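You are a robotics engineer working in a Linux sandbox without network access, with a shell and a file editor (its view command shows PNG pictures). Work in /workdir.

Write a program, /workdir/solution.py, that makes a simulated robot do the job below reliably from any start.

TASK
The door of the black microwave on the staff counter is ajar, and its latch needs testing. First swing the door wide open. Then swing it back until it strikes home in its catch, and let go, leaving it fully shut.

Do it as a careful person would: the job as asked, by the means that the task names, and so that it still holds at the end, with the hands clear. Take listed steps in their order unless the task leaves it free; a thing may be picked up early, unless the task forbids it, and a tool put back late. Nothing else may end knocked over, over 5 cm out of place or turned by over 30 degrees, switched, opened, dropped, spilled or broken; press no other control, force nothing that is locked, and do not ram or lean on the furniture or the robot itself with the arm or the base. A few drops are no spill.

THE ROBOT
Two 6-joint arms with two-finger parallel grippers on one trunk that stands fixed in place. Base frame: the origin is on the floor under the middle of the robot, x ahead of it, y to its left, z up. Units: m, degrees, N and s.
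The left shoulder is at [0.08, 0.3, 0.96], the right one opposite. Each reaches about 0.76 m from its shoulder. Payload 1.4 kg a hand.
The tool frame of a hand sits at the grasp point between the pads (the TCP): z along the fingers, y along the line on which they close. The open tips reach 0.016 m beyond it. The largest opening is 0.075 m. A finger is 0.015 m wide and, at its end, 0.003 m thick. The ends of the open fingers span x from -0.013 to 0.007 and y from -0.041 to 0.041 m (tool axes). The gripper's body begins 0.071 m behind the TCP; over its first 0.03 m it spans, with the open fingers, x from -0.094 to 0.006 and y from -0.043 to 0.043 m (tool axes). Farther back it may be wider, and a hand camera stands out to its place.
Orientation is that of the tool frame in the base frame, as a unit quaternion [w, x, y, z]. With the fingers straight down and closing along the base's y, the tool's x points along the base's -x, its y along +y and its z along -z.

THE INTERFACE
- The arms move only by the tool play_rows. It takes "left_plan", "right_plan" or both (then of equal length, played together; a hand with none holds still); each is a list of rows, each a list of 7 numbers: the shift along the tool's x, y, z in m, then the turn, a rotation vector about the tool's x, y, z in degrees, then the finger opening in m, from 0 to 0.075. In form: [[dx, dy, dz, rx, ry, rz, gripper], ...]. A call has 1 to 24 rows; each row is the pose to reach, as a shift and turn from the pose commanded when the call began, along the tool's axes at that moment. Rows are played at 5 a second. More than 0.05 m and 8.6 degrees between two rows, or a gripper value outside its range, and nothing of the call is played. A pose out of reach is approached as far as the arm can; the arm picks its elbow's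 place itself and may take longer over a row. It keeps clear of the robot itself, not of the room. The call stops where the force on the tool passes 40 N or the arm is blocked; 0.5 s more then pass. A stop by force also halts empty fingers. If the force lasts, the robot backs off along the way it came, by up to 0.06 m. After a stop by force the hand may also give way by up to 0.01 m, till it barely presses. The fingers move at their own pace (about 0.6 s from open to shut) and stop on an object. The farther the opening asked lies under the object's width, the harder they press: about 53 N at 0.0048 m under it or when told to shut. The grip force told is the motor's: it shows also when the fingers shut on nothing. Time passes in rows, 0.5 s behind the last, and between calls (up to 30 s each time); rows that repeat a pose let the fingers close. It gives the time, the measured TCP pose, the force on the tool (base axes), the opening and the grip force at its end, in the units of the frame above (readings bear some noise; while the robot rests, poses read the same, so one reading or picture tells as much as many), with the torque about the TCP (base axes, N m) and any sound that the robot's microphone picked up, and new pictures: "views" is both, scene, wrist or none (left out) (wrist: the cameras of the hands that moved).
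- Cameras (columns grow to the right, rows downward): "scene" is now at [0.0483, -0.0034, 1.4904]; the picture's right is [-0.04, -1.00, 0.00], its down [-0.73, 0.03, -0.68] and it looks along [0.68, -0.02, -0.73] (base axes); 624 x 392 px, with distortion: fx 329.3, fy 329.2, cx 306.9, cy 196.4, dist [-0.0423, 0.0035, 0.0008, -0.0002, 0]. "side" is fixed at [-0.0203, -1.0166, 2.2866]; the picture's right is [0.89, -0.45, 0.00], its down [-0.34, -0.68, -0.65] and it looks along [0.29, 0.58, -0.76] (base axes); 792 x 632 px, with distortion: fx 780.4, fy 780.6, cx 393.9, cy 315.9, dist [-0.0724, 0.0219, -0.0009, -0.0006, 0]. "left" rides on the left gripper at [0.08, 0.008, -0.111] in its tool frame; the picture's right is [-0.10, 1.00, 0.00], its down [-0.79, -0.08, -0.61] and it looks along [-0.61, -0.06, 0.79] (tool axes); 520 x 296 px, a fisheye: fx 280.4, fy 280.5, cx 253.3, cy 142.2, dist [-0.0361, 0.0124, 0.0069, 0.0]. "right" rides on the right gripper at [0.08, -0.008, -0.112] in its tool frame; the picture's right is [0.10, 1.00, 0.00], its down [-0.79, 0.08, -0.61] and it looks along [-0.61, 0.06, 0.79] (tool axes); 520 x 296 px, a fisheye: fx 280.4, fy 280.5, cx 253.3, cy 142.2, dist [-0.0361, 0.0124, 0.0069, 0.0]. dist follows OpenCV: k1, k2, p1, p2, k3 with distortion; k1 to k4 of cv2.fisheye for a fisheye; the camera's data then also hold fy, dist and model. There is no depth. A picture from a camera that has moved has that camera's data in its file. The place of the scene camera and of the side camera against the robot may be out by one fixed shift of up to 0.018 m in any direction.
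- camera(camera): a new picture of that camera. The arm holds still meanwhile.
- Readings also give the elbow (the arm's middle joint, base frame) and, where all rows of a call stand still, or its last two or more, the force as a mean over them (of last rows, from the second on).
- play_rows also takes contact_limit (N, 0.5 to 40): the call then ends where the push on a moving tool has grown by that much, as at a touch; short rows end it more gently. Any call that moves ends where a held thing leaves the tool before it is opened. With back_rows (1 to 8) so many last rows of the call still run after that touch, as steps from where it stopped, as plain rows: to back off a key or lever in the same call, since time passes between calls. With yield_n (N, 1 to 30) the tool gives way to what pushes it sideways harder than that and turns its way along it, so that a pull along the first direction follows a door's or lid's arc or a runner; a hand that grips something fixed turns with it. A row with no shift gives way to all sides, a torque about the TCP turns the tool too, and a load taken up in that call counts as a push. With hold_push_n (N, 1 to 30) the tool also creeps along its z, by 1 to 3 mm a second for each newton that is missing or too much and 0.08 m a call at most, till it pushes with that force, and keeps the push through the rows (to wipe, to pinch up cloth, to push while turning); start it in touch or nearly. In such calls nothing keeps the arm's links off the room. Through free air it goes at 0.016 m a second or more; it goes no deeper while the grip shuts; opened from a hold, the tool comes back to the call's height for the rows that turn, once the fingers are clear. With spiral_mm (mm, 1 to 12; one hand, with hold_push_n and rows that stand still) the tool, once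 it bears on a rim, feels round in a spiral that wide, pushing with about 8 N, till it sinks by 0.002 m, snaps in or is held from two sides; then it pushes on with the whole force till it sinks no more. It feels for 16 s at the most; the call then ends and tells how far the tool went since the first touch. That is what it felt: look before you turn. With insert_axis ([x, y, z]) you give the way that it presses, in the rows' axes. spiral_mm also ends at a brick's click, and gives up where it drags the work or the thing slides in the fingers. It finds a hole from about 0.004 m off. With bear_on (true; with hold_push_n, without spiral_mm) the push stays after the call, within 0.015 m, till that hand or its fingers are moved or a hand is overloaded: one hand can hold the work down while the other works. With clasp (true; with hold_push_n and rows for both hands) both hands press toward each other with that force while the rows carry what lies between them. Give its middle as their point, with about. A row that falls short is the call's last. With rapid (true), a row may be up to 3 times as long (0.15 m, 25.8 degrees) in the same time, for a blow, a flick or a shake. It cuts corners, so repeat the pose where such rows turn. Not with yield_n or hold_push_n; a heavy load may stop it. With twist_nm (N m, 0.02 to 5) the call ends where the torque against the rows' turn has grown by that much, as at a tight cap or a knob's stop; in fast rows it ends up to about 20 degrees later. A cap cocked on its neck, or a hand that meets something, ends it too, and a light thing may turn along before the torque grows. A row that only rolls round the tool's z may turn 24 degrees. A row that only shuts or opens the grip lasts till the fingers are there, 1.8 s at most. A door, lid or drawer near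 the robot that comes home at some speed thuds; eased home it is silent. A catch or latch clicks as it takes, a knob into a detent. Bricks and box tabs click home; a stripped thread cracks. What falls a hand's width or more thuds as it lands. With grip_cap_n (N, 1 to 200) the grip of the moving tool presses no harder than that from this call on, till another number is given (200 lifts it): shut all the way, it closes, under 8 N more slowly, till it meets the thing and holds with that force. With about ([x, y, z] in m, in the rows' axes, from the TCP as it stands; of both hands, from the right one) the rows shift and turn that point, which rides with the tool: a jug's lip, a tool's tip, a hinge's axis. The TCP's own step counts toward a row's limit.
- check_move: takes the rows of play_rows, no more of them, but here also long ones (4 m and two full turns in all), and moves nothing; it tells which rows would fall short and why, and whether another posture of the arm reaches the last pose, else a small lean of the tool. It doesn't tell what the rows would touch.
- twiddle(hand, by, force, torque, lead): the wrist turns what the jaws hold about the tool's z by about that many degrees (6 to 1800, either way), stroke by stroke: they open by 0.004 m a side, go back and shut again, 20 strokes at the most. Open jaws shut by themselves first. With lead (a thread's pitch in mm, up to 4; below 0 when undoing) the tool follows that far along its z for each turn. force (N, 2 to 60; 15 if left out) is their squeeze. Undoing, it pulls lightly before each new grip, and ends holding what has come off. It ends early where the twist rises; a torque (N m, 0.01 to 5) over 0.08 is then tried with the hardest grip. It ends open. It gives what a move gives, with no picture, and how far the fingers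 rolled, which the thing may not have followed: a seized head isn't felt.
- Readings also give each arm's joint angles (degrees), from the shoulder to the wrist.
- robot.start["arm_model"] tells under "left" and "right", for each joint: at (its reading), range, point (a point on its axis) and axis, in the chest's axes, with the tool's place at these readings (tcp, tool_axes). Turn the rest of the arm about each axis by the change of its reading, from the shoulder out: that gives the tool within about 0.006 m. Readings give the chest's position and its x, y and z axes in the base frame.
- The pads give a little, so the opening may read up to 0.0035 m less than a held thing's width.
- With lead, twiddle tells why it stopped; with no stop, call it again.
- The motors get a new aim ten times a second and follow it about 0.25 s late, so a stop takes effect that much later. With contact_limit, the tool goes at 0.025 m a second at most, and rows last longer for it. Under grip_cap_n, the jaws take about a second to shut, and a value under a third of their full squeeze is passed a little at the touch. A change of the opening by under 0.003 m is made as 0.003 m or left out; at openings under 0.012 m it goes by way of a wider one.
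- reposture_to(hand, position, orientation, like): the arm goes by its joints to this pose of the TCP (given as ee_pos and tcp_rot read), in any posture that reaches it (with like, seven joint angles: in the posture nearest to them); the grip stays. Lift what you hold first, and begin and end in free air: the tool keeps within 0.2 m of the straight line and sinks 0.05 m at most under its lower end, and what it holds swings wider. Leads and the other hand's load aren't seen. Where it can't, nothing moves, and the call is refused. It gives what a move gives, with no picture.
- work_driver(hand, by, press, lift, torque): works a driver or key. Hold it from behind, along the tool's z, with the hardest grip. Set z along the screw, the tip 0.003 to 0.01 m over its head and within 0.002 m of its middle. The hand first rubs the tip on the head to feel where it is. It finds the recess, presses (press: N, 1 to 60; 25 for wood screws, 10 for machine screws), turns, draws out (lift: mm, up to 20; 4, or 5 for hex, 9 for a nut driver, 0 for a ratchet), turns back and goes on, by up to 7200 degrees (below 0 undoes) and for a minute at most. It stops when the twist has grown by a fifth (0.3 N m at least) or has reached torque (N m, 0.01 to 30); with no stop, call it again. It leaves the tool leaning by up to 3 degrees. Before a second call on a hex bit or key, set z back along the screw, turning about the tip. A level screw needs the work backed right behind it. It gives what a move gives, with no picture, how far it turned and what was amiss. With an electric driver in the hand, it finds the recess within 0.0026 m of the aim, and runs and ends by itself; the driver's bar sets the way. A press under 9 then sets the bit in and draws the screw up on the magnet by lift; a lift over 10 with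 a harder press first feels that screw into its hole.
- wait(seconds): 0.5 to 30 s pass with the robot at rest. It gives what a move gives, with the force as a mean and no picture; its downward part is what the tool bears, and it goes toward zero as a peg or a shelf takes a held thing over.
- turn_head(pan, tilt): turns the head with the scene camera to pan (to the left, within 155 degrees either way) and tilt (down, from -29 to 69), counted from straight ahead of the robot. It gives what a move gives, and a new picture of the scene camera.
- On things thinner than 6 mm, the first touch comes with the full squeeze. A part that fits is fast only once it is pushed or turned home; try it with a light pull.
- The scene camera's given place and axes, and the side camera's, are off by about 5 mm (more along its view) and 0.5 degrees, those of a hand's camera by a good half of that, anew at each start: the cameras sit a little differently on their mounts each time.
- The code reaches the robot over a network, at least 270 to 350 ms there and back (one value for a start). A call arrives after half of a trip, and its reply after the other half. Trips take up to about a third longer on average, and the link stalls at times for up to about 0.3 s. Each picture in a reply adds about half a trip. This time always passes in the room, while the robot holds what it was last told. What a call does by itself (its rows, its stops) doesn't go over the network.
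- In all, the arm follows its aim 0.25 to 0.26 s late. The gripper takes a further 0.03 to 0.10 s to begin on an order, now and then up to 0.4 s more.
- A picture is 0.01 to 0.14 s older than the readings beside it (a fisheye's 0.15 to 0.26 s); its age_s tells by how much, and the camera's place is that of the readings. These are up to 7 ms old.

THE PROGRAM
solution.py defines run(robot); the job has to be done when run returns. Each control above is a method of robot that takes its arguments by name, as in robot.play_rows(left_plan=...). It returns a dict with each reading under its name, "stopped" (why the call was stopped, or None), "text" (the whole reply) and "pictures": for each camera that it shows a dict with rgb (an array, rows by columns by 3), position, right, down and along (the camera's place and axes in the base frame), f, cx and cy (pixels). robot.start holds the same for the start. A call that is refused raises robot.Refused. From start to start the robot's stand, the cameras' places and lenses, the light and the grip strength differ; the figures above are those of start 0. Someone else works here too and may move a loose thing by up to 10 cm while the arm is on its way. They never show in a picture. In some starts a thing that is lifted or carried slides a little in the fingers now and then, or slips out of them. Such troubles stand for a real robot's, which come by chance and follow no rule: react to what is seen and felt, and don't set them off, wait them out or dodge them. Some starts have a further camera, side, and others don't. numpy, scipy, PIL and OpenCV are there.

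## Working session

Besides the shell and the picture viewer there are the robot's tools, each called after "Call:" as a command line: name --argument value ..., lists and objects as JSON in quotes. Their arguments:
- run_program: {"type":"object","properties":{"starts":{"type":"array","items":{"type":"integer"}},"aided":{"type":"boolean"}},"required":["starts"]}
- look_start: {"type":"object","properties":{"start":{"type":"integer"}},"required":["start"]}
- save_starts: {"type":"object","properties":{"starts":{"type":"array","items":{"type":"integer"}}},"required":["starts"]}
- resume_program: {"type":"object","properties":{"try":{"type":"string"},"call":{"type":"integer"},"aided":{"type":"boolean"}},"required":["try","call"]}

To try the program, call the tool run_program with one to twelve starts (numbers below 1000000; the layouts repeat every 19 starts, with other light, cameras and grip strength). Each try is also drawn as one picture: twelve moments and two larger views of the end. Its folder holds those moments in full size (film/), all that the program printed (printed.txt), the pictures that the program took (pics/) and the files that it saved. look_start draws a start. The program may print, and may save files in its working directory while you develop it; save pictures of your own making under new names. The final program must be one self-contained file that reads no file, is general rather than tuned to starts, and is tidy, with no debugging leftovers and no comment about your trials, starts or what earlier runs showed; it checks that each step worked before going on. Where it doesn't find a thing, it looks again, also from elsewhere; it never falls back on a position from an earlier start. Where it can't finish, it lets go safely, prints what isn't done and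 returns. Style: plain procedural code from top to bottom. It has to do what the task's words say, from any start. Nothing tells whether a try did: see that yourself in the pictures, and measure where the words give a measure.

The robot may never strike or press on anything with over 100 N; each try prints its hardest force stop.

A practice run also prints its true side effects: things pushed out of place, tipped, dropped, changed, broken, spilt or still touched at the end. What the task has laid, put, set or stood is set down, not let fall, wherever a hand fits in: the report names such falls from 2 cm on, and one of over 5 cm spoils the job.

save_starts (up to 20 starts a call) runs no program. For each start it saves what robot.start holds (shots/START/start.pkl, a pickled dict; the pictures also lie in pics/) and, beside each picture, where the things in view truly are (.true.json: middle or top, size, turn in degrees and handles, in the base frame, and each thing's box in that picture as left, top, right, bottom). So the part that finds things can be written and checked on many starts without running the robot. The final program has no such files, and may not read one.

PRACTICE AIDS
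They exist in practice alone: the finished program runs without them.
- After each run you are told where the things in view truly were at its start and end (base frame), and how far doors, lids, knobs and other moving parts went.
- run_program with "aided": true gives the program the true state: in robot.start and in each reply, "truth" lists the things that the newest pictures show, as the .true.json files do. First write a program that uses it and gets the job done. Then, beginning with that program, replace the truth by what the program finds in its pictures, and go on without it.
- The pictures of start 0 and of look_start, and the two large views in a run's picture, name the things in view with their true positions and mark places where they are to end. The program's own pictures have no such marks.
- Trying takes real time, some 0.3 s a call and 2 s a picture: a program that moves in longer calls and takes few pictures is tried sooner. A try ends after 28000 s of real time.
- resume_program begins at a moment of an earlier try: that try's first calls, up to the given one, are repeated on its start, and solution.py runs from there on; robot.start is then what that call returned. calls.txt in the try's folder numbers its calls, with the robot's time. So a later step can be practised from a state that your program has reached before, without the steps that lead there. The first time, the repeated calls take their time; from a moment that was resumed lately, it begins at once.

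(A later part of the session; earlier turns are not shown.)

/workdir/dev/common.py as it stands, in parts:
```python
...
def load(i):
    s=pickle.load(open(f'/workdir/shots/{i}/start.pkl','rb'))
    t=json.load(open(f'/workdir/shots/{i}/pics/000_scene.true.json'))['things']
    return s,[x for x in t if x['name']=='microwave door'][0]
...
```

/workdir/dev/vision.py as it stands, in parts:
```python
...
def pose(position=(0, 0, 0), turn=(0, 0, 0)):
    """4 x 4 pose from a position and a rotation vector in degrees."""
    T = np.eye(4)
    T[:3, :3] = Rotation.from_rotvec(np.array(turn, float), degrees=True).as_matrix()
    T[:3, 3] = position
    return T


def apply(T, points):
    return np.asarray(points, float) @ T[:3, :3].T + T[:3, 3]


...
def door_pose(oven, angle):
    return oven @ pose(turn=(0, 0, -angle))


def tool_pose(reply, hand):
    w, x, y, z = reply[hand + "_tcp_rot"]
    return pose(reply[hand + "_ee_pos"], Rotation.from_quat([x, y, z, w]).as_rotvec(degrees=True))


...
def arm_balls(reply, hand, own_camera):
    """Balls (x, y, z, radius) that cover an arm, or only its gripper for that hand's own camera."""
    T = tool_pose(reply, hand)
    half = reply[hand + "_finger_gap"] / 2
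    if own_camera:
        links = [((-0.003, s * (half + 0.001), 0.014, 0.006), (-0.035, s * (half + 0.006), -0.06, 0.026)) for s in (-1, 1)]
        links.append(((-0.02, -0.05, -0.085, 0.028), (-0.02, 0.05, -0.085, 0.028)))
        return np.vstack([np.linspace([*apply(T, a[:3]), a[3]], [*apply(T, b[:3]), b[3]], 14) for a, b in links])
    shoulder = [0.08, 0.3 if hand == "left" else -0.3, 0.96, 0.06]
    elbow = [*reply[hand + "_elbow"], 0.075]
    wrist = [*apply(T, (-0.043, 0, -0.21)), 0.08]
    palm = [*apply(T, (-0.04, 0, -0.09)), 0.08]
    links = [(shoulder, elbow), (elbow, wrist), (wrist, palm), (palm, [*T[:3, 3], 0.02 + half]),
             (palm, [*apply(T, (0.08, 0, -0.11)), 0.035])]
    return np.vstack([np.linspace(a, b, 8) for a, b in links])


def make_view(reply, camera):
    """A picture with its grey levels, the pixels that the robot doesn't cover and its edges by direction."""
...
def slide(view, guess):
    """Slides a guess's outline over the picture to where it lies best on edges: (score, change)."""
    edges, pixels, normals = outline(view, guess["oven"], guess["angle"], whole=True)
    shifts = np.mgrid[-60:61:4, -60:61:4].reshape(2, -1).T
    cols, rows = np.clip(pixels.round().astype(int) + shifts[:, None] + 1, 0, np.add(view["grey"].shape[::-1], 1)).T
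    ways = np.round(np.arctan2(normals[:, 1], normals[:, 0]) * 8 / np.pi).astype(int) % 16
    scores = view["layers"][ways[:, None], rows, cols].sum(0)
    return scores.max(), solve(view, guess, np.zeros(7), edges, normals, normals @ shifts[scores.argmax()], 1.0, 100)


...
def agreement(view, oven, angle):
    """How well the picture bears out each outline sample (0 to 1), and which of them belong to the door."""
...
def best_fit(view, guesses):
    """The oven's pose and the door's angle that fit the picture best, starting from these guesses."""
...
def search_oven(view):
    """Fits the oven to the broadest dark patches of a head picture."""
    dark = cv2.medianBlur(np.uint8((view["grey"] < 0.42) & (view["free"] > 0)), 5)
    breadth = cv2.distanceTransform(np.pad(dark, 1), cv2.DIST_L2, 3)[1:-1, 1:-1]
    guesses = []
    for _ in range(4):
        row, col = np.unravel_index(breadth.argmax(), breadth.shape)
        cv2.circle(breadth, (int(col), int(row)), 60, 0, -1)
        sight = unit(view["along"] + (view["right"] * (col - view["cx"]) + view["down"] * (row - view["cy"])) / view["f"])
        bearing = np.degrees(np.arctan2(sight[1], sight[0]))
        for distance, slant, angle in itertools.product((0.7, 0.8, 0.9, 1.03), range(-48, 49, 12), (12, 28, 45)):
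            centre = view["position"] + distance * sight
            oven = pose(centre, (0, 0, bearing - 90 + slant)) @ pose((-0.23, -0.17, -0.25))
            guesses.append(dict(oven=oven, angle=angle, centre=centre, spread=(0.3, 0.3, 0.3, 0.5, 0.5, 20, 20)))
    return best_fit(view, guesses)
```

View /tmp/a.png

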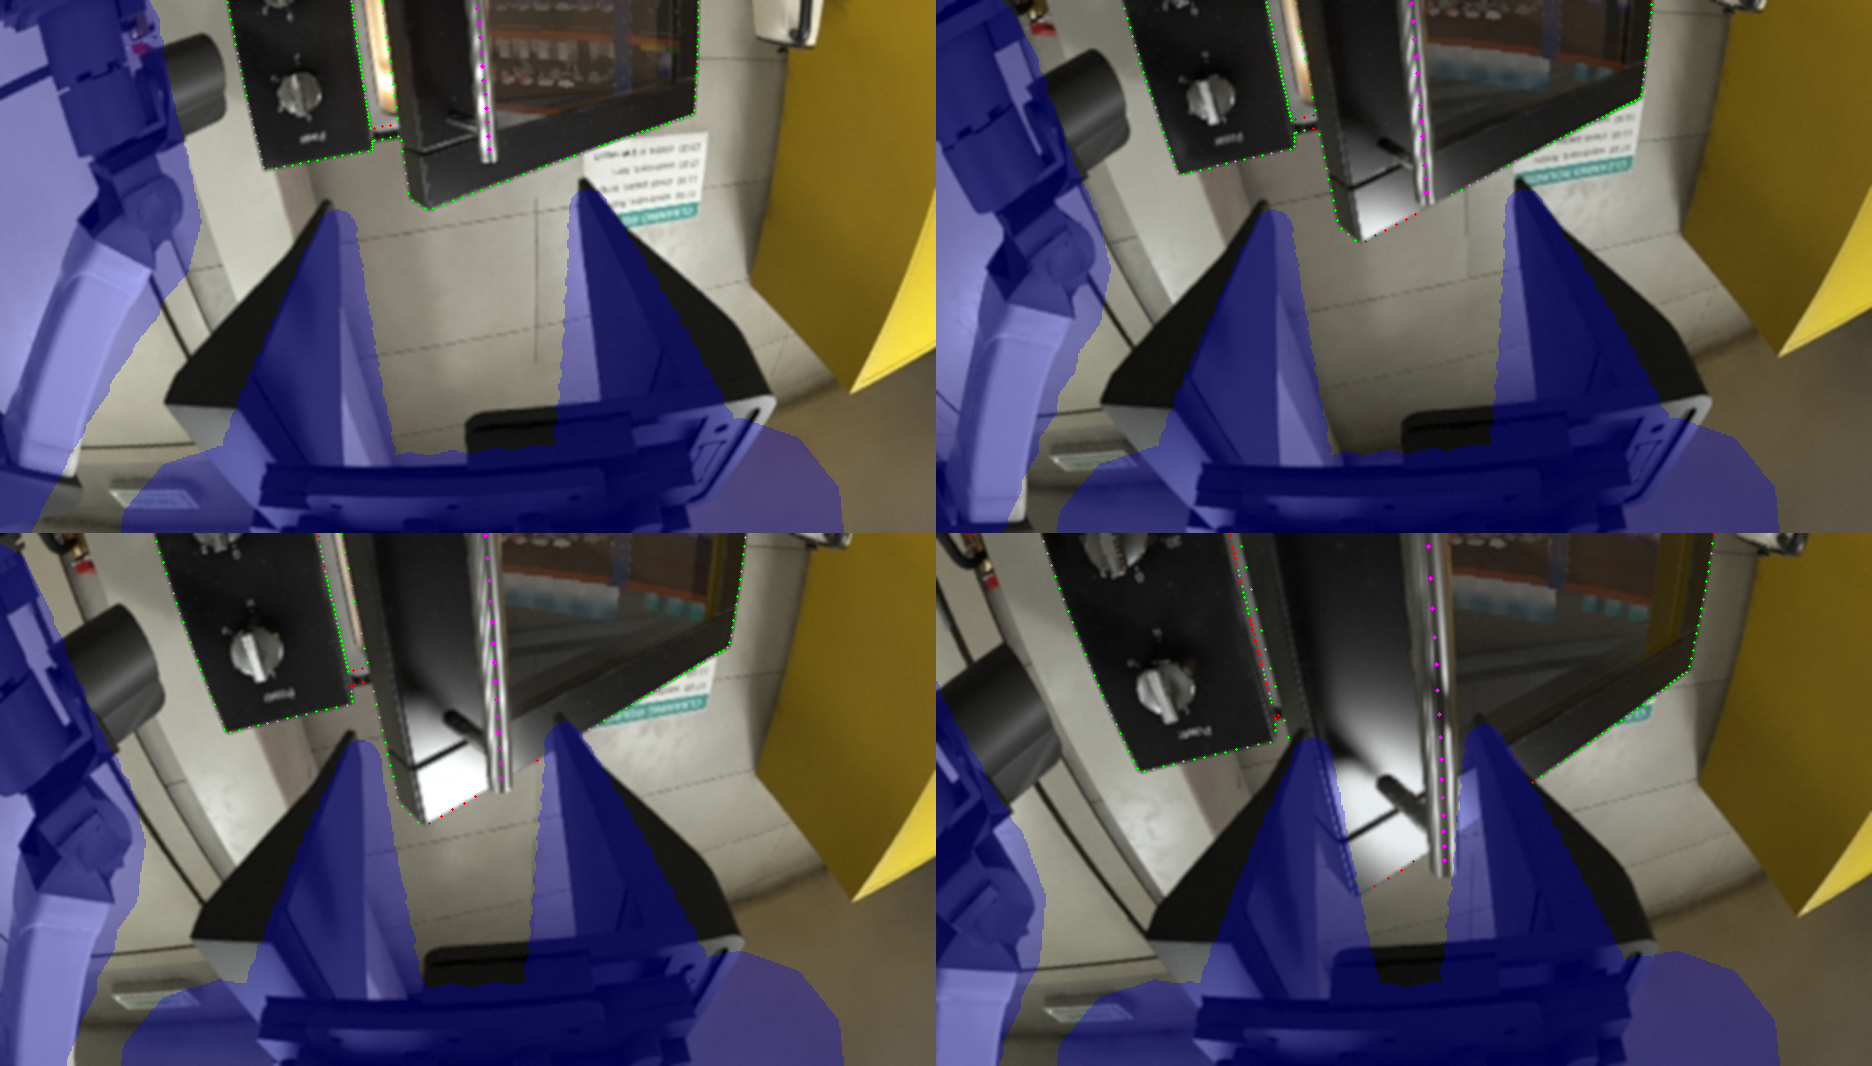

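```bash
cd /workdir/dev; python3 - <<'EOF'
s=open('vision.py').read()
s=s.replace('''links = [((-0.003, s * (half + 0.001), 0.014, 0.006), (-0.035, s * (half + 0.006), -0.06, 0.026)) for s in (-1, 1)]
        links.append(((-0.02, -0.05, -0.085, 0.028), (-0.02, 0.05, -0.085, 0.028)))''','''links = [((0, s * (half + 0.002), 0.016, 0.006), (-0.02, s * (half + 0.015), -0.055, 0.022)) for s in (-1, 1)]
        links.append(((-0.02, -0.05, -0.075, 0.028), (-0.02, 0.05, -0.075, 0.028)))''')
s=s.replace('''shifts = np.mgrid[-60:61:4, -60:61:4].reshape(2, -1).T''','''shifts = np.array(list(itertools.product(range(-guess["slide"], guess["slide"] + 1, 4), repeat=2)))''')
s=s.replace("centre=centre, spread=(0.3, 0.3, 0.3, 0.5, 0.5, 20, 20)","centre=centre, slide=60, spread=(0.3, 0.3, 0.3, 0.5, 0.5, 20, 20)")
open('vision.py','w').write(s)
EOF
cat > exp2.py <<'EOF'


BAR = (0.317, -0.0385, 0.113)


def grip_pose(oven, angle, hand, back=0.0):
    door = door_pose(oven, angle)
    bar = apply(door, BAR)
    way = (bar - (0.06, 0.3 if hand == "left" else -0.3, 0)) @ door[:3, :3]
    slant = np.clip(np.degrees(np.arctan2(-way[0], way[1])), 10, min(82, 20 + max(angle, 0)))
    return door @ pose(BAR, (0, 0, 90 + slant)) @ pose(turn=(0, 90, 0)) @ pose((0, 0, 0.010 - back))


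def between(a, b, speed, rate=6):
    turn = Rotation.from_matrix(a[:3, :3].T @ b[:3, :3]).as_rotvec(degrees=True)
    shift = b[:3, 3] - a[:3, 3]
    n = int(max(np.linalg.norm(shift) / speed, np.linalg.norm(turn) / rate)) + 1
    return [pose(shift * k / n) @ a @ pose(turn=turn * k / n) for k in range(1, n + 1)]


def run(robot):
    oven, angle = search_oven(make_view(robot.start, "scene"))
    aimed = {}
    err = {}
    def play(hand, path, gap, **kw):
        back = np.linalg.inv(aimed[hand])
        rows = [[*(back @ T)[:3, 3], *Rotation.from_matrix((back @ T)[:3, :3]).as_rotvec(degrees=True), gap] for T in path]
        r = robot.play_rows(**{hand + "_plan": np.array(rows).tolist()}, **kw)
        aimed[hand] = path[-1]
        T = tool_pose(r, hand)
        print('   dev', ((T[:3, 3] - path[-1][:3, 3]) @ T[:3, :3] * 1000).round(1), Rotation.from_matrix(path[-1][:3, :3].T @ T[:3, :3]).as_rotvec(degrees=True).round(1))
        if r['stopped']: aimed[hand] = T
        return r
    def locate(hand, r, angle):
        v = make_view(r, hand); T = tool_pose(r, hand)
        gs = [dict(oven=pose(T[:3, 3], T[:3, 2] * a) @ pose(-T[:3, 3] + T[:3, 2] * d) @ oven, angle=angle, centre=T[:3, 3], slide=60, spread=(.02, .02, .02, 4, 4, 4, .5)) for a in (-4, 0, 4) for d in (-.02, 0, .02)]
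        seen, ang = best_fit(v, gs); ok, d = agreement(v, seen, ang)
        E = np.linalg.inv(T) @ oven @ np.linalg.inv(seen) @ T
        print('   E', (E[:3, 3] * 1000).round(1), Rotation.from_matrix(E[:3, :3]).as_rotvec(degrees=True).round(1), round(ang, 1), len(ok), ok.mean().round(2), 'bar', (apply(np.linalg.inv(T) @ door_pose(seen, ang), BAR) * 1000).round(1))
        return np.linalg.inv(E)
    def head(r):
        v = make_view(r, 'scene')
        o, a = best_fit(v, [dict(oven=oven, angle=a, centre=oven[:3, 3], slide=0, spread=(.002,) * 3 + (.2,) * 3 + (5,)) for a in range(0, 103, 2)])
        ok, d = agreement(v, o, a)
        print('   head angle', round(a, 1), d.sum(), ok[d].mean().round(2))
        return a
    def take(hand, angle):
        T = grip_pose(oven, angle, hand, .15)
        x, y, z, w = Rotation.from_matrix(T[:3, :3]).as_quat()
        robot.reposture_to(hand=hand, position=T[:3, 3].tolist(), orientation=[w, x, y, z])
        aimed[hand] = T
        err[hand] = locate(hand, robot.camera(camera=hand), angle)
        r = play(hand, between(aimed[hand], grip_pose(oven, angle, hand, .07) @ err[hand], .02) , .05)
        err[hand] = locate(hand, robot.camera(camera=hand), angle)
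        r = play(hand, between(aimed[hand], grip_pose(oven, angle, hand) @ err[hand], .012), .04)
        locate(hand, robot.camera(camera=hand), angle)
        play(hand, [aimed[hand]] * 3, 0, grip_cap_n=25, views='both')
    def release(hand, r):
        play(hand, between(aimed[hand], tool_pose(r, hand), .01), 0)
        play(hand, [aimed[hand]] * 3, .04)
        return play(hand, between(aimed[hand], aimed[hand] @ pose((0, 0, -.15)), .015), .04, views='both')
    hand = 'left'
    take(hand, angle)
    for nxt in (40, 60, 80, 96, 70, 45, 15):
        r = play(hand, [grip_pose(oven, a, hand) @ err[hand] for a in np.linspace(angle, nxt, 11)[1:]], 0, views='both')
        angle = nxt
        head(r)
    release(hand, r)
    r = play(hand, between(aimed[hand], pose((0.36, 0.25, 1.04), (0, 90, 0)), .04), .04, views='scene')
    angle = head(r)
    hand = 'right'
    take(hand, angle)
    r = play(hand, [grip_pose(oven, a, hand) @ err[hand] for a in (12, 9, 5, 1, -2, -2)], 0, views='both')
    print(r['text']); head(r)
    head(release(hand, r))
EOF
cat > wrap.py <<'EOF'


# ---- development logging ----
_run = run
def run(robot):
    import pickle, time
    log = [('start', {}, robot.start)]
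    class Proxy:
        start = robot.start
        Refused = robot.Refused
        def __getattr__(self, name):
            def call(**kw):
                r = getattr(robot, name)(**kw)
                log.append((name, kw, r))
                h = kw.get('hand') or ('left' if 'left_plan' in kw else 'right' if 'right_plan' in kw else None)
                d = [t['now'] for t in r.get('truth', []) if t['name'] == 'microwave door']
                extra = [l for l in r['text'].split('\n') if not l.startswith(('t:', 'left', 'right', 'chest', 'head'))]
                if h and h + '_ee_pos' in r:
                    print('#', len(log) - 1, name, h[0], r['t'], 'F', r[h + '_contact_force'], 'gap', r[h + '_finger_gap'], r[h + '_grip_force'], 'q', [round(q) for q in r[h + '_joint angles']], d, extra)
                else:
                    print('#', len(log) - 1, name, kw if name != 'check_move' else '', d, extra)
                return r
            return call
    try:
        _run(Proxy())
    finally:
        pickle.dump(log, open('log.pkl', 'wb'))
EOF
cat vision.py exp2.py wrap.py > ../solution.py
```

```text
(no output)
```

Call:
run_program --starts '[2]' --aided true

```text
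start 2: the program crashed; ended at 10 s after 2 calls; force stops 0; side effects: none; picture: runs/003_start2/film.png
truly, at the start (base frame, m): microwave door middle [0.664, -0.089, 1.041], turned to 25.0 degrees (shut 0.0, open 100.0); microwave timer dial middle [0.527, -0.291, 0.997], turned to -0.0 degrees (shut 0.0, open 300.0); microwave power dial middle [0.527, -0.291, 1.094], turned to 180.0 degrees (shut 0.0, open 180.0)
truly, at the end (base frame, m): microwave door middle [0.664, -0.089, 1.041], turned to 25.0 degrees (shut 0.0, open 100.0); microwave timer dial middle [0.527, -0.291, 0.997], turned to -0.0 degrees (shut 0.0, open 300.0); microwave power dial middle [0.527, -0.291, 1.094], turned to 180.0 degrees (shut 0.0, open 180.0)
truly, parts that move: microwave door turns from 0 (shut) to 100 (open) degrees: 25 at the start, 25 to 25 on the way, 25 at the end; microwave timer dial turns from 0 (shut) to 300 (open) degrees: -0 at the start, -0 to -0 on the way, -0 at the end; microwave power dial turns from 0 (shut) to 180 (open) degrees: 180 at the start, 180 to 180 on the way, 180 at the end
# 1 reposture_to l 9.2 F [4.2, -2.9, -0.7] gap 0.075 0.1 q [42, -3, 0, 142, -48, 89, 1] [25.0] []
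# 2 camera {'camera': 'left'} [25.0] ['taken']
Traceback (most recent call last):
  File "solution.py", line 347, in run
    _run(Proxy())
    ~~~~^^^^^^^^^
  File "solution.py", line 310, in run
    take(hand, angle)
    ~~~~^^^^^^^^^^^^^
  File "solution.py", line 299, in take
    err[hand] = locate(hand, robot.camera(camera=hand), angle)
                ~~~~~~^^^^^^^^^^^^^^^^^^^^^^^^^^^^^^^^^^^^^^^^
  File "solution.py", line 282, in locate
    v = make_view(r, hand); T = tool_pose(r, hand)
  File "solution.py", line 88, in make_view
    for *centre, radius in arm_balls(reply, hand, hand == camera):
                           ~~~~~~~~~^^^^^^^^^^^^^^^^^^^^^^^^^^^^^
  File "solution.py", line 65, in arm_balls
    T = tool_pose(reply, hand)
  File "solution.py", line 40, in tool_pose
    w, x, y, z = reply[hand + "_tcp_rot"]
                 ~~~~~^^^^^^^^^^^^^^^^^^^
KeyError: 'left_tcp_rot'
```

```bash
cd /workdir/dev; sed -i 's/robot.camera(camera=hand)/{**robot.wait(seconds=0.5), "pictures": robot.camera(camera=hand)["pictures"]}/' exp2.py; cat vision.py exp2.py wrap.py > ../solution.py
```

```text
(no output)
```

Call:
run_program --starts '[2]' --aided true

```text
start 2: the program ran to its end; ended at 93 s after 35 calls; force stops 0; side effects: none; picture: runs/004_start2/film.png
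truly, at the start (base frame, m): microwave door middle [0.664, -0.089, 1.041], turned to 25.0 degrees (shut 0.0, open 100.0); microwave timer dial middle [0.527, -0.291, 0.997], turned to -0.0 degrees (shut 0.0, open 300.0); microwave power dial middle [0.527, -0.291, 1.094], turned to 180.0 degrees (shut 0.0, open 180.0)
truly, at the end (base frame, m): microwave door middle [0.709, -0.148, 1.041], turned to -0.0 degrees (shut 0.0, open 100.0); microwave timer dial middle [0.527, -0.291, 0.997], turned to -0.0 degrees (shut 0.0, open 300.0); microwave power dial middle [0.527, -0.291, 1.094], turned to 180.0 degrees (shut 0.0, open 180.0); microwave turntable middle [0.82, -0.272, 0.948], turned to 0.0 degrees (shut 0.0, open 90.0)
truly, parts that move: microwave door turns from 0 (shut) to 100 (open) degrees: 25 at the start, -0 to 95.5 on the way, -0 at the end; microwave timer dial turns from 0 (shut) to 300 (open) degrees: -0 at the start, -0 to -0 on the way, -0 at the end; microwave power dial turns from 0 (shut) to 180 (open) degrees: 180 at the start, 180 to 180 on the way, 180 at the end; microwave turntable turns from 0 (shut) to 90 (open) degrees: 0 at the start, 0 to 0 on the way, 0 at the end
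0.5]
   head angle 16.2 137 1.0
# 22 reposture_to r 67.3 F [-0.5, -2.0, 1.5] gap 0.075 0.0 q [58, 7, 0, 131, -49, 173, -1] [16.2] []
# 23 wait {'seconds': 0.5} [16.2] []
# 24 camera {'camera': 'right'} [16.2] ['taken']
   E [ -8.4 -14.1  -0.7] [ 0. -1. -4.] 16.1 138 0.8 bar [  6.2  14.9 140.7]
# 25 play_rows r 71.7 F [-2.9, -3.0, -0.9] gap 0.0499 0.0 q [46, 13, 0, 124, -45, 161, 6] [16.2] []
   dev [-4.3 -1.6 -2.7] [ 0.2 -0.6  0.6]
# 26 wait {'seconds': 0.5} [16.2] []
# 27 camera {'camera': 'right'} [16.2] ['taken']
   E [-7.  -8.  -5.6] [ 0.1 -0.4 -3.3] 16.2 125 0.86 bar [ 1.  -2.9 67.7]
# 28 play_rows r 76.6 F [-7.1, -4.2, 0.1] gap 0.04 0.1 q [36, 18, 0, 118, -45, 150, 4] [16.2] []
   dev [ 0.9 -1.6 -3.5] [ 0.4 -0.   0.2]
# 29 wait {'seconds': 0.5} [16.2] []
# 30 camera {'camera': 'right'} [16.2] ['taken']
   E [-5.2 -5.4 -6.4] [ 0.2  0.1 -2.9] 16.3 164 0.93 bar [-2.4 -0.6 -6.2]
# 31 play_rows r 82.2 F [-2.2, -0.7, 0.3] gap 0.0106 22.7 q [36, 18, 0, 118, -45, 150, 4] [16.4] []
   dev [ 0.4 -2.1 -2.4] [ 0.1 -0.  -0.2]
# 32 play_rows r 84.7 F [-10.3, 2.6, -0.2] gap 0.0103 24.0 q [22, 19, 0, 117, -46, 136, 3] [-0.0] ['heard: click']
   dev [-0.1 -0.3 -8.7] [ 1.6 -0.4 -0.8]
t: 84.7
left_ee_pos: [0.3605, 0.2478, 1.0457]
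left_tcp_rot: [0.713, -0.001, 0.701, -0.004]
left_contact_force: [-0.4, -0.4, 0.4]
left_torque: [-0.03, -0.12, 0.03]
left_finger_gap: 0.0398
left_grip_force: 0.0
left_joint angles: [21.1, -48.8, 0.0, 163.7, -26.0, 111.0, 0.0]
left_elbow: [-0.1069, 0.3639, 1.1341]
right_ee_pos: [0.5767, -0.2216, 1.0312]
right_tcp_rot: [0.694, 0.162, 0.689, -0.133]
right_contact_force: [-10.3, 2.6, -0.2]
right_torque: [-0.08, -0.02, -0.21]
right_finger_gap: 0.0103
right_grip_force: 24.0
right_joint angles: [21.6, 18.6, 0.0, 117.3, -45.7, 135.7, 2.6]
right_elbow: [0.157, -0.2609, 1.2101]
right joints allow a turn about the tool's z of: [110.0, -120.0]
chest position: [-0.0003, 0.0, 0.9601]
chest axes: [[1.0, 0.0, 0.0003], [0.0, 1.0, -0.0001], [-0.0003, 0.0001, 1.0]]
head pan, tilt: [0.3, 42.1]
heard: click
   head angle 1.0 57 0.99
# 33 play_rows r 87.3 F [0.1, 0.8, 1.2] gap 0.0103 24.7 q [22, 19, 0, 117, -46, 136, 2] [-0.0] []
   dev [-0.4  0.1 -0.8] [ 0.3  0.1 -0. ]
# 34 play_rows r 89.0 F [-1.4, 0.6, 1.0] gap 0.0404 0.0 q [22, 19, 0, 117, -46, 136, 2] [-0.0] []
   dev [-0.2  0.2 -0.8] [ 0.2  0.1 -0. ]
# 35 play_rows r 92.0 F [2.3, 1.6, -0.3] gap 0.0404 0.1 q [42, 2, 0, 137, -48, 156, 3] [-0.0] []
   dev [2.7 1.4 1.2] [ 0.1  0.5 -0.5]
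   head angle 0.7 71 0.96
```

```bash
cd /workdir; head -62 runs/004_start2/printed.txt; ls runs/004_start2
```

```text
# 1 reposture_to l 9.4 F [3.5, -2.5, -1.7] gap 0.075 0.1 q [42, -3, 0, 141, -48, 89, 0] [25.0] []
# 2 wait {'seconds': 0.5} [25.0] []
# 3 camera {'camera': 'left'} [25.0] ['taken']
   E [-28.5 -25.8 -16.2] [-1.2 -4.4  0.8] 24.9 144 0.92 bar [ 40.3  24.5 151.7]
# 4 play_rows l 13.9 F [-5.8, 3.2, 0.8] gap 0.0499 0.1 q [38, 18, 0, 121, -45, 84, 0] [25.0] []
   dev [-0.8 -1.3 -3. ] [-0.1 -0.6  0.3]
# 5 wait {'seconds': 0.5} [25.0] []
# 6 camera {'camera': 'left'} [25.0] ['taken']
   E [-23.  -24.  -18.1] [-0.8 -4.9  1.1] 24.8 94 0.87 bar [-3.   0.  65.3]
# 7 play_rows l 18.4 F [-5.3, 4.4, -0.3] gap 0.04 0.1 q [38, 30, 0, 100, -36, 85, 0] [25.0] []
   dev [-3.6  1.  -2.9] [ 0.1 -0.8  0.4]
# 8 wait {'seconds': 0.5} [25.0] []
# 9 camera {'camera': 'left'} [25.0] ['taken']
   E [-23.5 -18.6 -19.9] [-0.4 -4.3  1.3] 24.9 83 0.98 bar [ 4.2 -6.4 -5.6]
# 10 play_rows l 24.1 F [-1.5, 1.8, 0.6] gap 0.0103 22.6 q [38, 30, 0, 99, -34, 85, 1] [25.1] []
   dev [-2.6 -0.7 -2.4] [ 0.4 -0.1 -0.1]
# 11 play_rows l 27.2 F [5.3, -4.1, 0.8] gap 0.0103 21.8 q [32, 20, 0, 115, -40, 85, 1] [39.4] []
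   dev [-1.3 -3.6  4.2] [ 0.7 -0.3 -0. ]
   head angle 39.0 121 0.74
# 12 play_rows l 31.7 F [9.3, -4.7, -0.2] gap 0.0102 23.4 q [20, 14, 0, 124, -43, 84, 1] [60.4] []
   dev [-0.1 -3.2  7.1] [ 0.7 -0.4  0. ]
   head angle 60.1 112 0.72
# 13 play_rows l 36.2 F [-7.7, -1.7, 0.0] gap 0.0103 24.0 q [0, 25, 0, 107, -36, 47, -1] [79.5] []
   dev [-2.1 -4.3  1.3] [-0.1 -0.3 -2.1]
   head angle 79.0 102 0.83
# 14 play_rows l 40.7 F [-9.6, -1.8, 1.2] gap 0.0103 23.3 q [-9, 47, 0, 68, -13, 23, -7] [95.5] []
   dev [-7.1 -3.4 -2.6] [-0.5 -0.1 -2.9]
   head angle 94.7 134 0.96
# 15 play_rows l 45.1 F [12.2, -2.4, 0.5] gap 0.0103 23.5 q [9, 18, 0, 119, -41, 64, 0] [70.3] []
   dev [-1.1 -2.1  4.3] [ 0.9 -0.1 -1. ]
   head angle 69.8 103 0.86
# 16 play_rows l 49.5 F [-6.8, 5.4, -0.3] gap 0.0103 23.5 q [29, 16, 0, 120, -41, 86, 1] [47.8] []
   dev [-0.1  8.8 -2.3] [-2.   0.1 -0.1]
   head angle 47.5 119 0.93
# 17 play_rows l 53.9 F [-7.3, 6.3, -0.6] gap 0.0097 23.7 q [41, 40, 0, 83, -28, 86, 1] [16.2] []
   dev [-3.6  1.4 -2.8] [-0.4 -0.3 -0.2]
   head angle 16.1 109 1.0
# 18 play_rows l 56.5 F [-0.4, 1.2, -0.6] gap 0.0097 22.9 q [41, 40, 0, 83, -28, 86, 1] [16.2] []
   dev [-0.3  0.5 -0.2] [-0.1 -0.  -0.1]
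# 19 play_rows l 58.2 F [0.5, 0.9, -0.8] gap 0.0398 0.0 q [41, 40, 0, 83, -28, 86, 1] [16.2] []
   dev [-0.2  0.4 -0.2] [-0.1 -0.  -0.1]
# 20 play_rows l 61.2 F [3.8, -3.8, -0.2] gap 0.0398 0.1 q [40, 10, 0, 125, -40, 85, 1] [16.2] []
   dev [ 2.2 -1.5  3.2] [-0.3  0.6 -0.2]
# 21 play_rows l 64.0 F [0.1, -3.3, 0.6] gap 0.0398 0.1 q [21, -49, 0, 164, -26, 111, 0] [16.2] []
   dev [-7.6 -2.9  0.8] [ 0.2 -1.3 -0.5]
   head angle 16.2 137 1.0
# 22 reposture_to r 67.3 F [-0.5, -2.0, 1.5] gap 0.075 0.0 q [58, 7, 0, 131, -49, 173, -1] [16.2] []
# 23 wait {'seconds': 0.5} [16.2] []
# 24 camera {'camera': 'right'} [16.2] ['taken']
   E [ -8.4 -14.1  -0.7] [ 0. -1. -4.] 16.1 138 0.8 bar [  6.2  14.9 140.7]
# 25 play_rows r 71.7 F [-2.9, -3.0, -0.9] gap 0.0499 0.0 q [46, 13, 0, 124, -45, 161, 6] [16.2] []
   dev [-4.3 -1.6 -2.7] [ 0.2 -0.6  0.6]
# 26 wait {'seconds': 0.5} [16.2] []
# 27 camera {'camera': 'right'} [16.2] ['taken']
   E [-7.  -8.  -5.6] [ 0.1 -0.4 -3.3] 16.2 125 0.86 bar [ 1.  -2.9 67.7]
# 28 play_rows r 76.6 F [-7.1, -4.2, 0.1] gap 0.04 0.1 q [36, 18, 0, 118, -45, 150, 4] [16.2] []
   dev [ 0.9 -1.6 -3.5] [ 0.4 -0.   0.2]
# 29 wait {'seconds': 0.5} [16.2] []
# 30 camera {'camera': 'right'} [16.2] ['taken']
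   E [-5.2 -5.4 -6.4] [ 0.2  0.1 -2.9] 16.3 164 0.93 bar [-2.4 -0.6 -6.2]
# 31 play_rows r 82.2 F [-2.2, -0.7, 0.3] gap 0.0106 22.7 q [36, 18, 0, 118, -45, 150, 4] [16.4] []
   dev [ 0.4 -2.1 -2.4] [ 0.1 -0.  -0.2]
calls.txt
film
film.png
log.pkl
pics
printed.txt
solution.py
```

View /workdir/runs/004_start2/film.png

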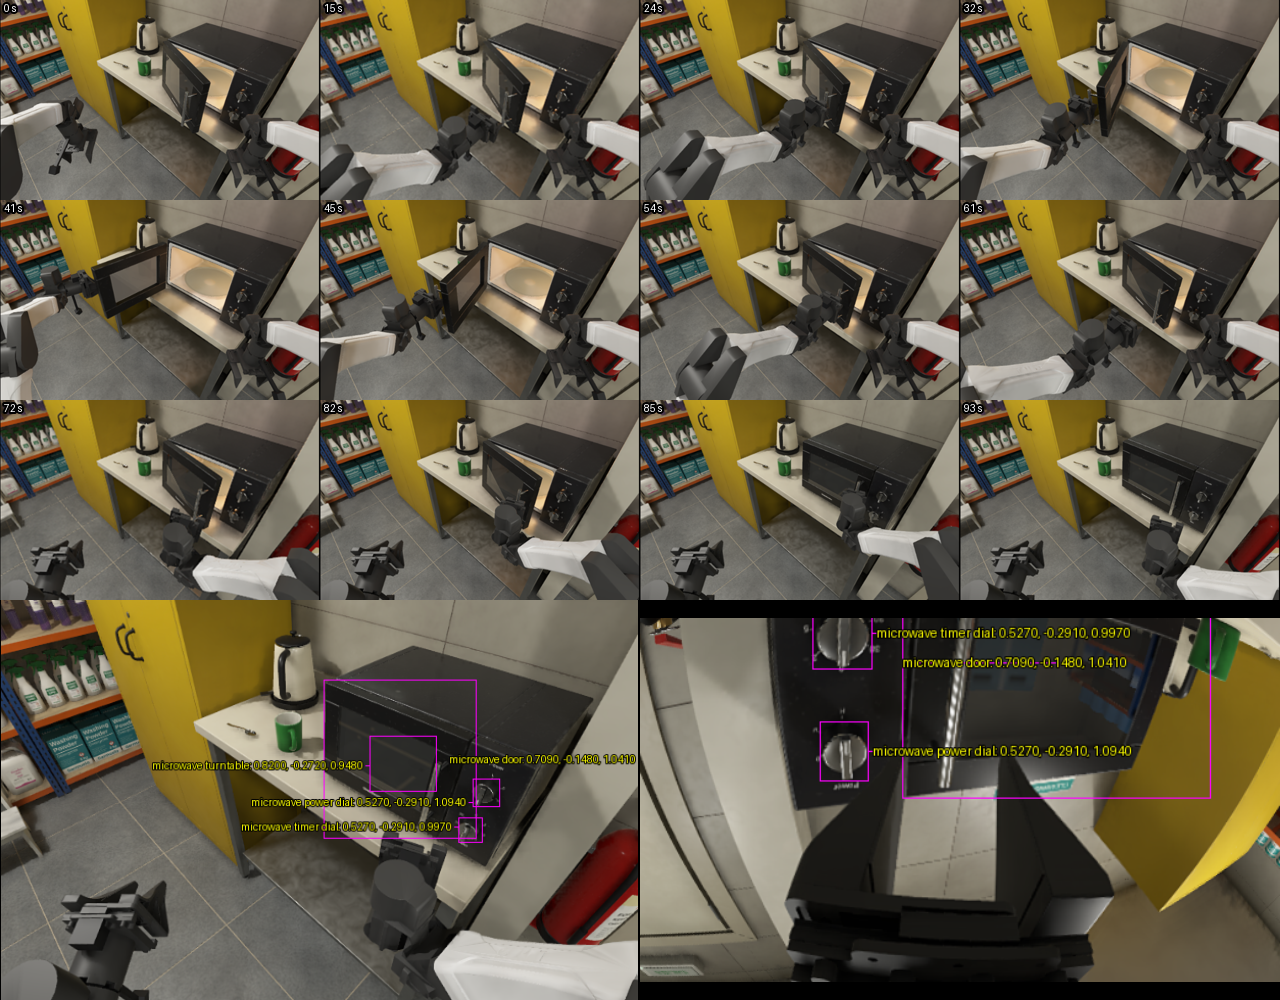

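```bash
cd /workdir/dev; python3 - <<'EOF'
s=open('exp2.py').read()
s=s[:s.index('def run(robot)')]+'''
def run(robot):
    oven=pose((.81,-.02,.924),(0,0,225.4));hand='right'
    err=np.linalg.inv(pose((-.007,-.008,-.0056),(.1,-.4,-3.3)))
    aimed=[grip_pose(oven,16.2,hand)@err]
    def play(angles,**kw):
        path=[grip_pose(oven,a,hand)@err for a in angles];back=np.linalg.inv(aimed[0])
        rows=[[*(back@T)[:3,3],*Rotation.from_matrix((back@T)[:3,:3]).as_rotvec(degrees=True),0] for T in path]
        print(angles)
        r=robot.play_rows(right_plan=np.array(rows).tolist(),views='scene',**kw);aimed[0]=path[-1]
        return r
    for k,seq in enumerate(([12,8,4,0,-4,-3,-2],[12,7,2,-3,-3,-2],[9,2,-4,-3,-2],[12,4,-4,-3,-2],[12,4,-4,-4,-2],[13,7,1,-5,-3,-2],[11,3,-5,-5,-2])):
        r=play(seq)
        if r['stopped']: print(r['text']); return
        r=play([0,1,2,3,4,5,6,8,10,12,14,16,17])
        if r['stopped']: print(r['text']); return
'''
open('exp3.py','w').write(s)
EOF
cat vision.py exp3.py wrap.py > ../solution.py
```

```text
(no output)
```

Call:
resume_program --try "004_start2" --call 31 --aided true

```text
start 2: the program ran to its end; ended at 119 s after 13 calls; force stops 1, the hardest at 40 N; side effects: microwave door is still touched; picture: runs/005_start2/film.png
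truly, at the start (base frame, m): microwave door middle [0.664, -0.089, 1.041], turned to 25.0 degrees (shut 0.0, open 100.0); microwave timer dial middle [0.527, -0.291, 0.997], turned to -0.0 degrees (shut 0.0, open 300.0); microwave power dial middle [0.527, -0.291, 1.094], turned to 180.0 degrees (shut 0.0, open 180.0)
truly, at the end (base frame, m): microwave door middle [0.684, -0.123, 1.041], turned to 11.9 degrees (shut 0.0, open 100.0); microwave timer dial middle [0.527, -0.291, 0.997], turned to -0.0 degrees (shut 0.0, open 300.0); microwave power dial middle [0.527, -0.291, 1.094], turned to 180.0 degrees (shut 0.0, open 180.0); microwave turntable middle [0.82, -0.272, 0.948], turned to 0.0 degrees (shut 0.0, open 90.0)
truly, parts that move: microwave door turns from 0 (shut) to 100 (open) degrees: 25 at the start, -0 to 95.5 on the way, 11.9 at the end; microwave timer dial turns from 0 (shut) to 300 (open) degrees: -0 at the start, -0 to -0 on the way, -0 at the end; microwave power dial turns from 0 (shut) to 180 (open) degrees: 180 at the start, 180 to 180 on the way, 180 at the end; microwave turntable turns from 0 (shut) to 90 (open) degrees: 0 at the start, 0 to 0 on the way, 0 at the end
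 -0.2] gap 0.0097 21.2 q [35, 18, 0, 117, -44, 149, 4] [17.1] []
[9, 2, -4, -3, -2]
# 5 play_rows r 96.4 F [-3.8, -0.9, 0.2] gap 0.0095 22.9 q [20, 18, 0, 117, -45, 132, 3] [-0.0] ['heard: click']
[0, 1, 2, 3, 4, 5, 6, 8, 10, 12, 14, 16, 17]
# 6 play_rows r 100.0 F [2.3, -2.2, 1.1] gap 0.0095 23.9 q [35, 18, 0, 117, -44, 148, 4] [17.8] []
[12, 4, -4, -3, -2]
# 7 play_rows r 102.0 F [-6.6, -2.4, -0.6] gap 0.0092 22.3 q [20, 19, 0, 117, -46, 130, 2] [0.0] ['heard: click']
[0, 1, 2, 3, 4, 5, 6, 8, 10, 12, 14, 16, 17]
# 8 play_rows r 105.7 F [3.6, -2.6, 0.4] gap 0.009 23.9 q [36, 19, 0, 116, -44, 148, 4] [18.6] []
[12, 4, -4, -4, -2]
# 9 play_rows r 107.7 F [-13.9, -7.5, 1.3] gap 0.0089 23.0 q [20, 18, 0, 118, -46, 128, 2] [0.9] ['heard: click']
[0, 1, 2, 3, 4, 5, 6, 8, 10, 12, 14, 16, 17]
# 10 play_rows r 111.4 F [4.8, -1.4, 0.6] gap 0.0089 22.8 q [35, 19, 0, 117, -44, 147, 4] [18.8] []
[13, 7, 1, -5, -3, -2]
# 11 play_rows r 113.6 F [-26.1, -9.2, 1.0] gap 0.0085 21.4 q [21, 17, 0, 119, -46, 128, 3] [3.1] []
[0, 1, 2, 3, 4, 5, 6, 8, 10, 12, 14, 16, 17]
# 12 play_rows r 117.2 F [5.4, -1.1, 1.7] gap 0.0089 22.6 q [35, 19, 0, 117, -44, 146, 4] [19.0] []
[11, 3, -5, -5, -2]
# 13 play_rows r 118.8 F [-1.3, -1.9, 0.3] gap 0.0085 21.8 q [30, 18, 0, 118, -46, 142, 3] [11.8] ['stops so far: 1, the hardest at 40 N', 'stopped in row 3 (right hand): the force on the tool passed its limit at 40 N (the readings are from after the stop); the commanded pose is now the measured one']
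t: 118.8
left_ee_pos: [0.3602, 0.2483, 1.044]
left_tcp_rot: [0.712, -0.001, 0.703, -0.003]
left_contact_force: [-0.5, 0.3, 0.8]
left_torque: [0.0, 0.01, 0.02]
left_finger_gap: 0.0398
left_grip_force: 0.1
left_joint angles: [21.1, -48.8, 0.0, 163.8, -25.9, 111.0, 0.0]
left_elbow: [-0.1071, 0.3639, 1.1338]
right_ee_pos: [0.5537, -0.169, 1.0309]
right_tcp_rot: [0.695, 0.151, 0.693, -0.119]
right_contact_force: [-1.3, -1.9, 0.3]
right_torque: [0.17, 0.02, 0.35]
right_finger_gap: 0.0085
right_grip_force: 21.8
right_joint angles: [29.5, 18.1, 0.0, 117.8, -45.5, 141.5, 3.0]
right_elbow: [0.149, -0.25, 1.2107]
right joints allow a turn about the tool's z of: [110.0, -120.0]
chest position: [0.0, -0.0001, 0.9601]
chest axes: [[1.0, 0.0, 0.0001], [0.0, 1.0, 0.0], [-0.0001, 0.0, 1.0]]
head pan, tilt: [0.3, 42.1]
stops so far: 1, the hardest at 40 N
stopped in row 3 (right hand): the force on the tool passed its limit at 40 N (the readings are from after the stop); the commanded pose is now the measured one
```

```bash
cd /workdir; head -30 runs/005_start2/printed.txt | cut -c1-200; python3 -c "
import sys;sys.path.insert(0,'dev')
from vision import *
import pickle
L=pickle.load(open('runs/005_start2/log.pkl','rb'))
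ims=[]
for k in (0,1,5,9,11,12):
    r=L[k][2];im=r['pictures']['scene']['rgb'][120:330,330:560,::-1]
    im=(255*(im/255.)**.55).astype(np.uint8)
    ims.append(cv2.resize(im,None,fx=2.8,fy=2.8,interpolation=cv2.INTER_CUBIC))
for k,(n,kw,r) in enumerate(L): print(k,r['right_ee_pos'])
cv2.imwrite('/tmp/a.png',np.vstack([np.hstack(ims[:3]),np.hstack(ims[3:])]))
"
```

```text
[12, 8, 4, 0, -4, -3, -2]
# 1 play_rows r 84.9 F [-10.3, 1.3, 0.7] gap 0.0103 23.4 q [21, 18, 0, 117, -45, 135, 3] [-0.0] ['heard: click']
[0, 1, 2, 3, 4, 5, 6, 8, 10, 12, 14, 16, 17]
# 2 play_rows r 88.6 F [-0.5, -2.8, 0.8] gap 0.0102 23.9 q [35, 18, 0, 117, -44, 149, 4] [16.4] []
[12, 7, 2, -3, -3, -2]
# 3 play_rows r 90.8 F [-4.1, 1.3, -0.6] gap 0.0099 22.7 q [21, 18, 0, 117, -45, 134, 3] [-0.0] ['heard: click']
[0, 1, 2, 3, 4, 5, 6, 8, 10, 12, 14, 16, 17]
# 4 play_rows r 94.4 F [-0.8, -3.6, -0.2] gap 0.0097 21.2 q [35, 18, 0, 117, -44, 149, 4] [17.1] []
[9, 2, -4, -3, -2]
# 5 play_rows r 96.4 F [-3.8, -0.9, 0.2] gap 0.0095 22.9 q [20, 18, 0, 117, -45, 132, 3] [-0.0] ['heard: click']
[0, 1, 2, 3, 4, 5, 6, 8, 10, 12, 14, 16, 17]
# 6 play_rows r 100.0 F [2.3, -2.2, 1.1] gap 0.0095 23.9 q [35, 18, 0, 117, -44, 148, 4] [17.8] []
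[12, 4, -4, -3, -2]
# 7 play_rows r 102.0 F [-6.6, -2.4, -0.6] gap 0.0092 22.3 q [20, 19, 0, 117, -46, 130, 2] [0.0] ['heard: click']
[0, 1, 2, 3, 4, 5, 6, 8, 10, 12, 14, 16, 17]
# 8 play_rows r 105.7 F [3.6, -2.6, 0.4] gap 0.009 23.9 q [36, 19, 0, 116, -44, 148, 4] [18.6] []
[12, 4, -4, -4, -2]
# 9 play_rows r 107.7 F [-13.9, -7.5, 1.3] gap 0.0089 23.0 q [20, 18, 0, 118, -46, 128, 2] [0.9] ['heard: click']
[0, 1, 2, 3, 4, 5, 6, 8, 10, 12, 14, 16, 17]
# 10 play_rows r 111.4 F [4.8, -1.4, 0.6] gap 0.0089 22.8 q [35, 19, 0, 117, -44, 147, 4] [18.8] []
[13, 7, 1, -5, -3, -2]
# 11 play_rows r 113.6 F [-26.1, -9.2, 1.0] gap 0.0085 21.4 q [21, 17, 0, 119, -46, 128, 3] [3.1] []
[0, 1, 2, 3, 4, 5, 6, 8, 10, 12, 14, 16, 17]
# 12 play_rows r 117.2 F [5.4, -1.1, 1.7] gap 0.0089 22.6 q [35, 19, 0, 117, -44, 146, 4] [19.0] []
[11, 3, -5, -5, -2]
# 13 play_rows r 118.8 F [-1.3, -1.9, 0.3] gap 0.0085 21.8 q [30, 18, 0, 118, -46, 142, 3] [11.8] ['stops so far: 1, the hardest at 40 N', 'stopped in row 3 (right hand): the force on the tool passed 
t: 118.8
left_ee_pos: [0.3602, 0.2483, 1.044]
left_tcp_rot: [0.712, -0.001, 0.703, -0.003]
left_contact_force: [-0.5, 0.3, 0.8]
0 [0.5291, -0.1405, 1.0304]
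1 [0.5775, -0.2218, 1.0311]
2 [0.531, -0.1394, 1.0306]
3 [0.5802, -0.2227, 1.0316]
4 [0.5329, -0.1377, 1.0306]
5 [0.5828, -0.2236, 1.0316]
6 [0.5343, -0.1351, 1.0305]
7 [0.5852, -0.2224, 1.0317]
8 [0.5356, -0.1313, 1.0305]
9 [0.5843, -0.2174, 1.0312]
10 [0.5363, -0.1308, 1.0306]
11 [0.5796, -0.2106, 1.0306]
12 [0.5368, -0.1299, 1.0308]
13 [0.5537, -0.169, 1.0309]
```

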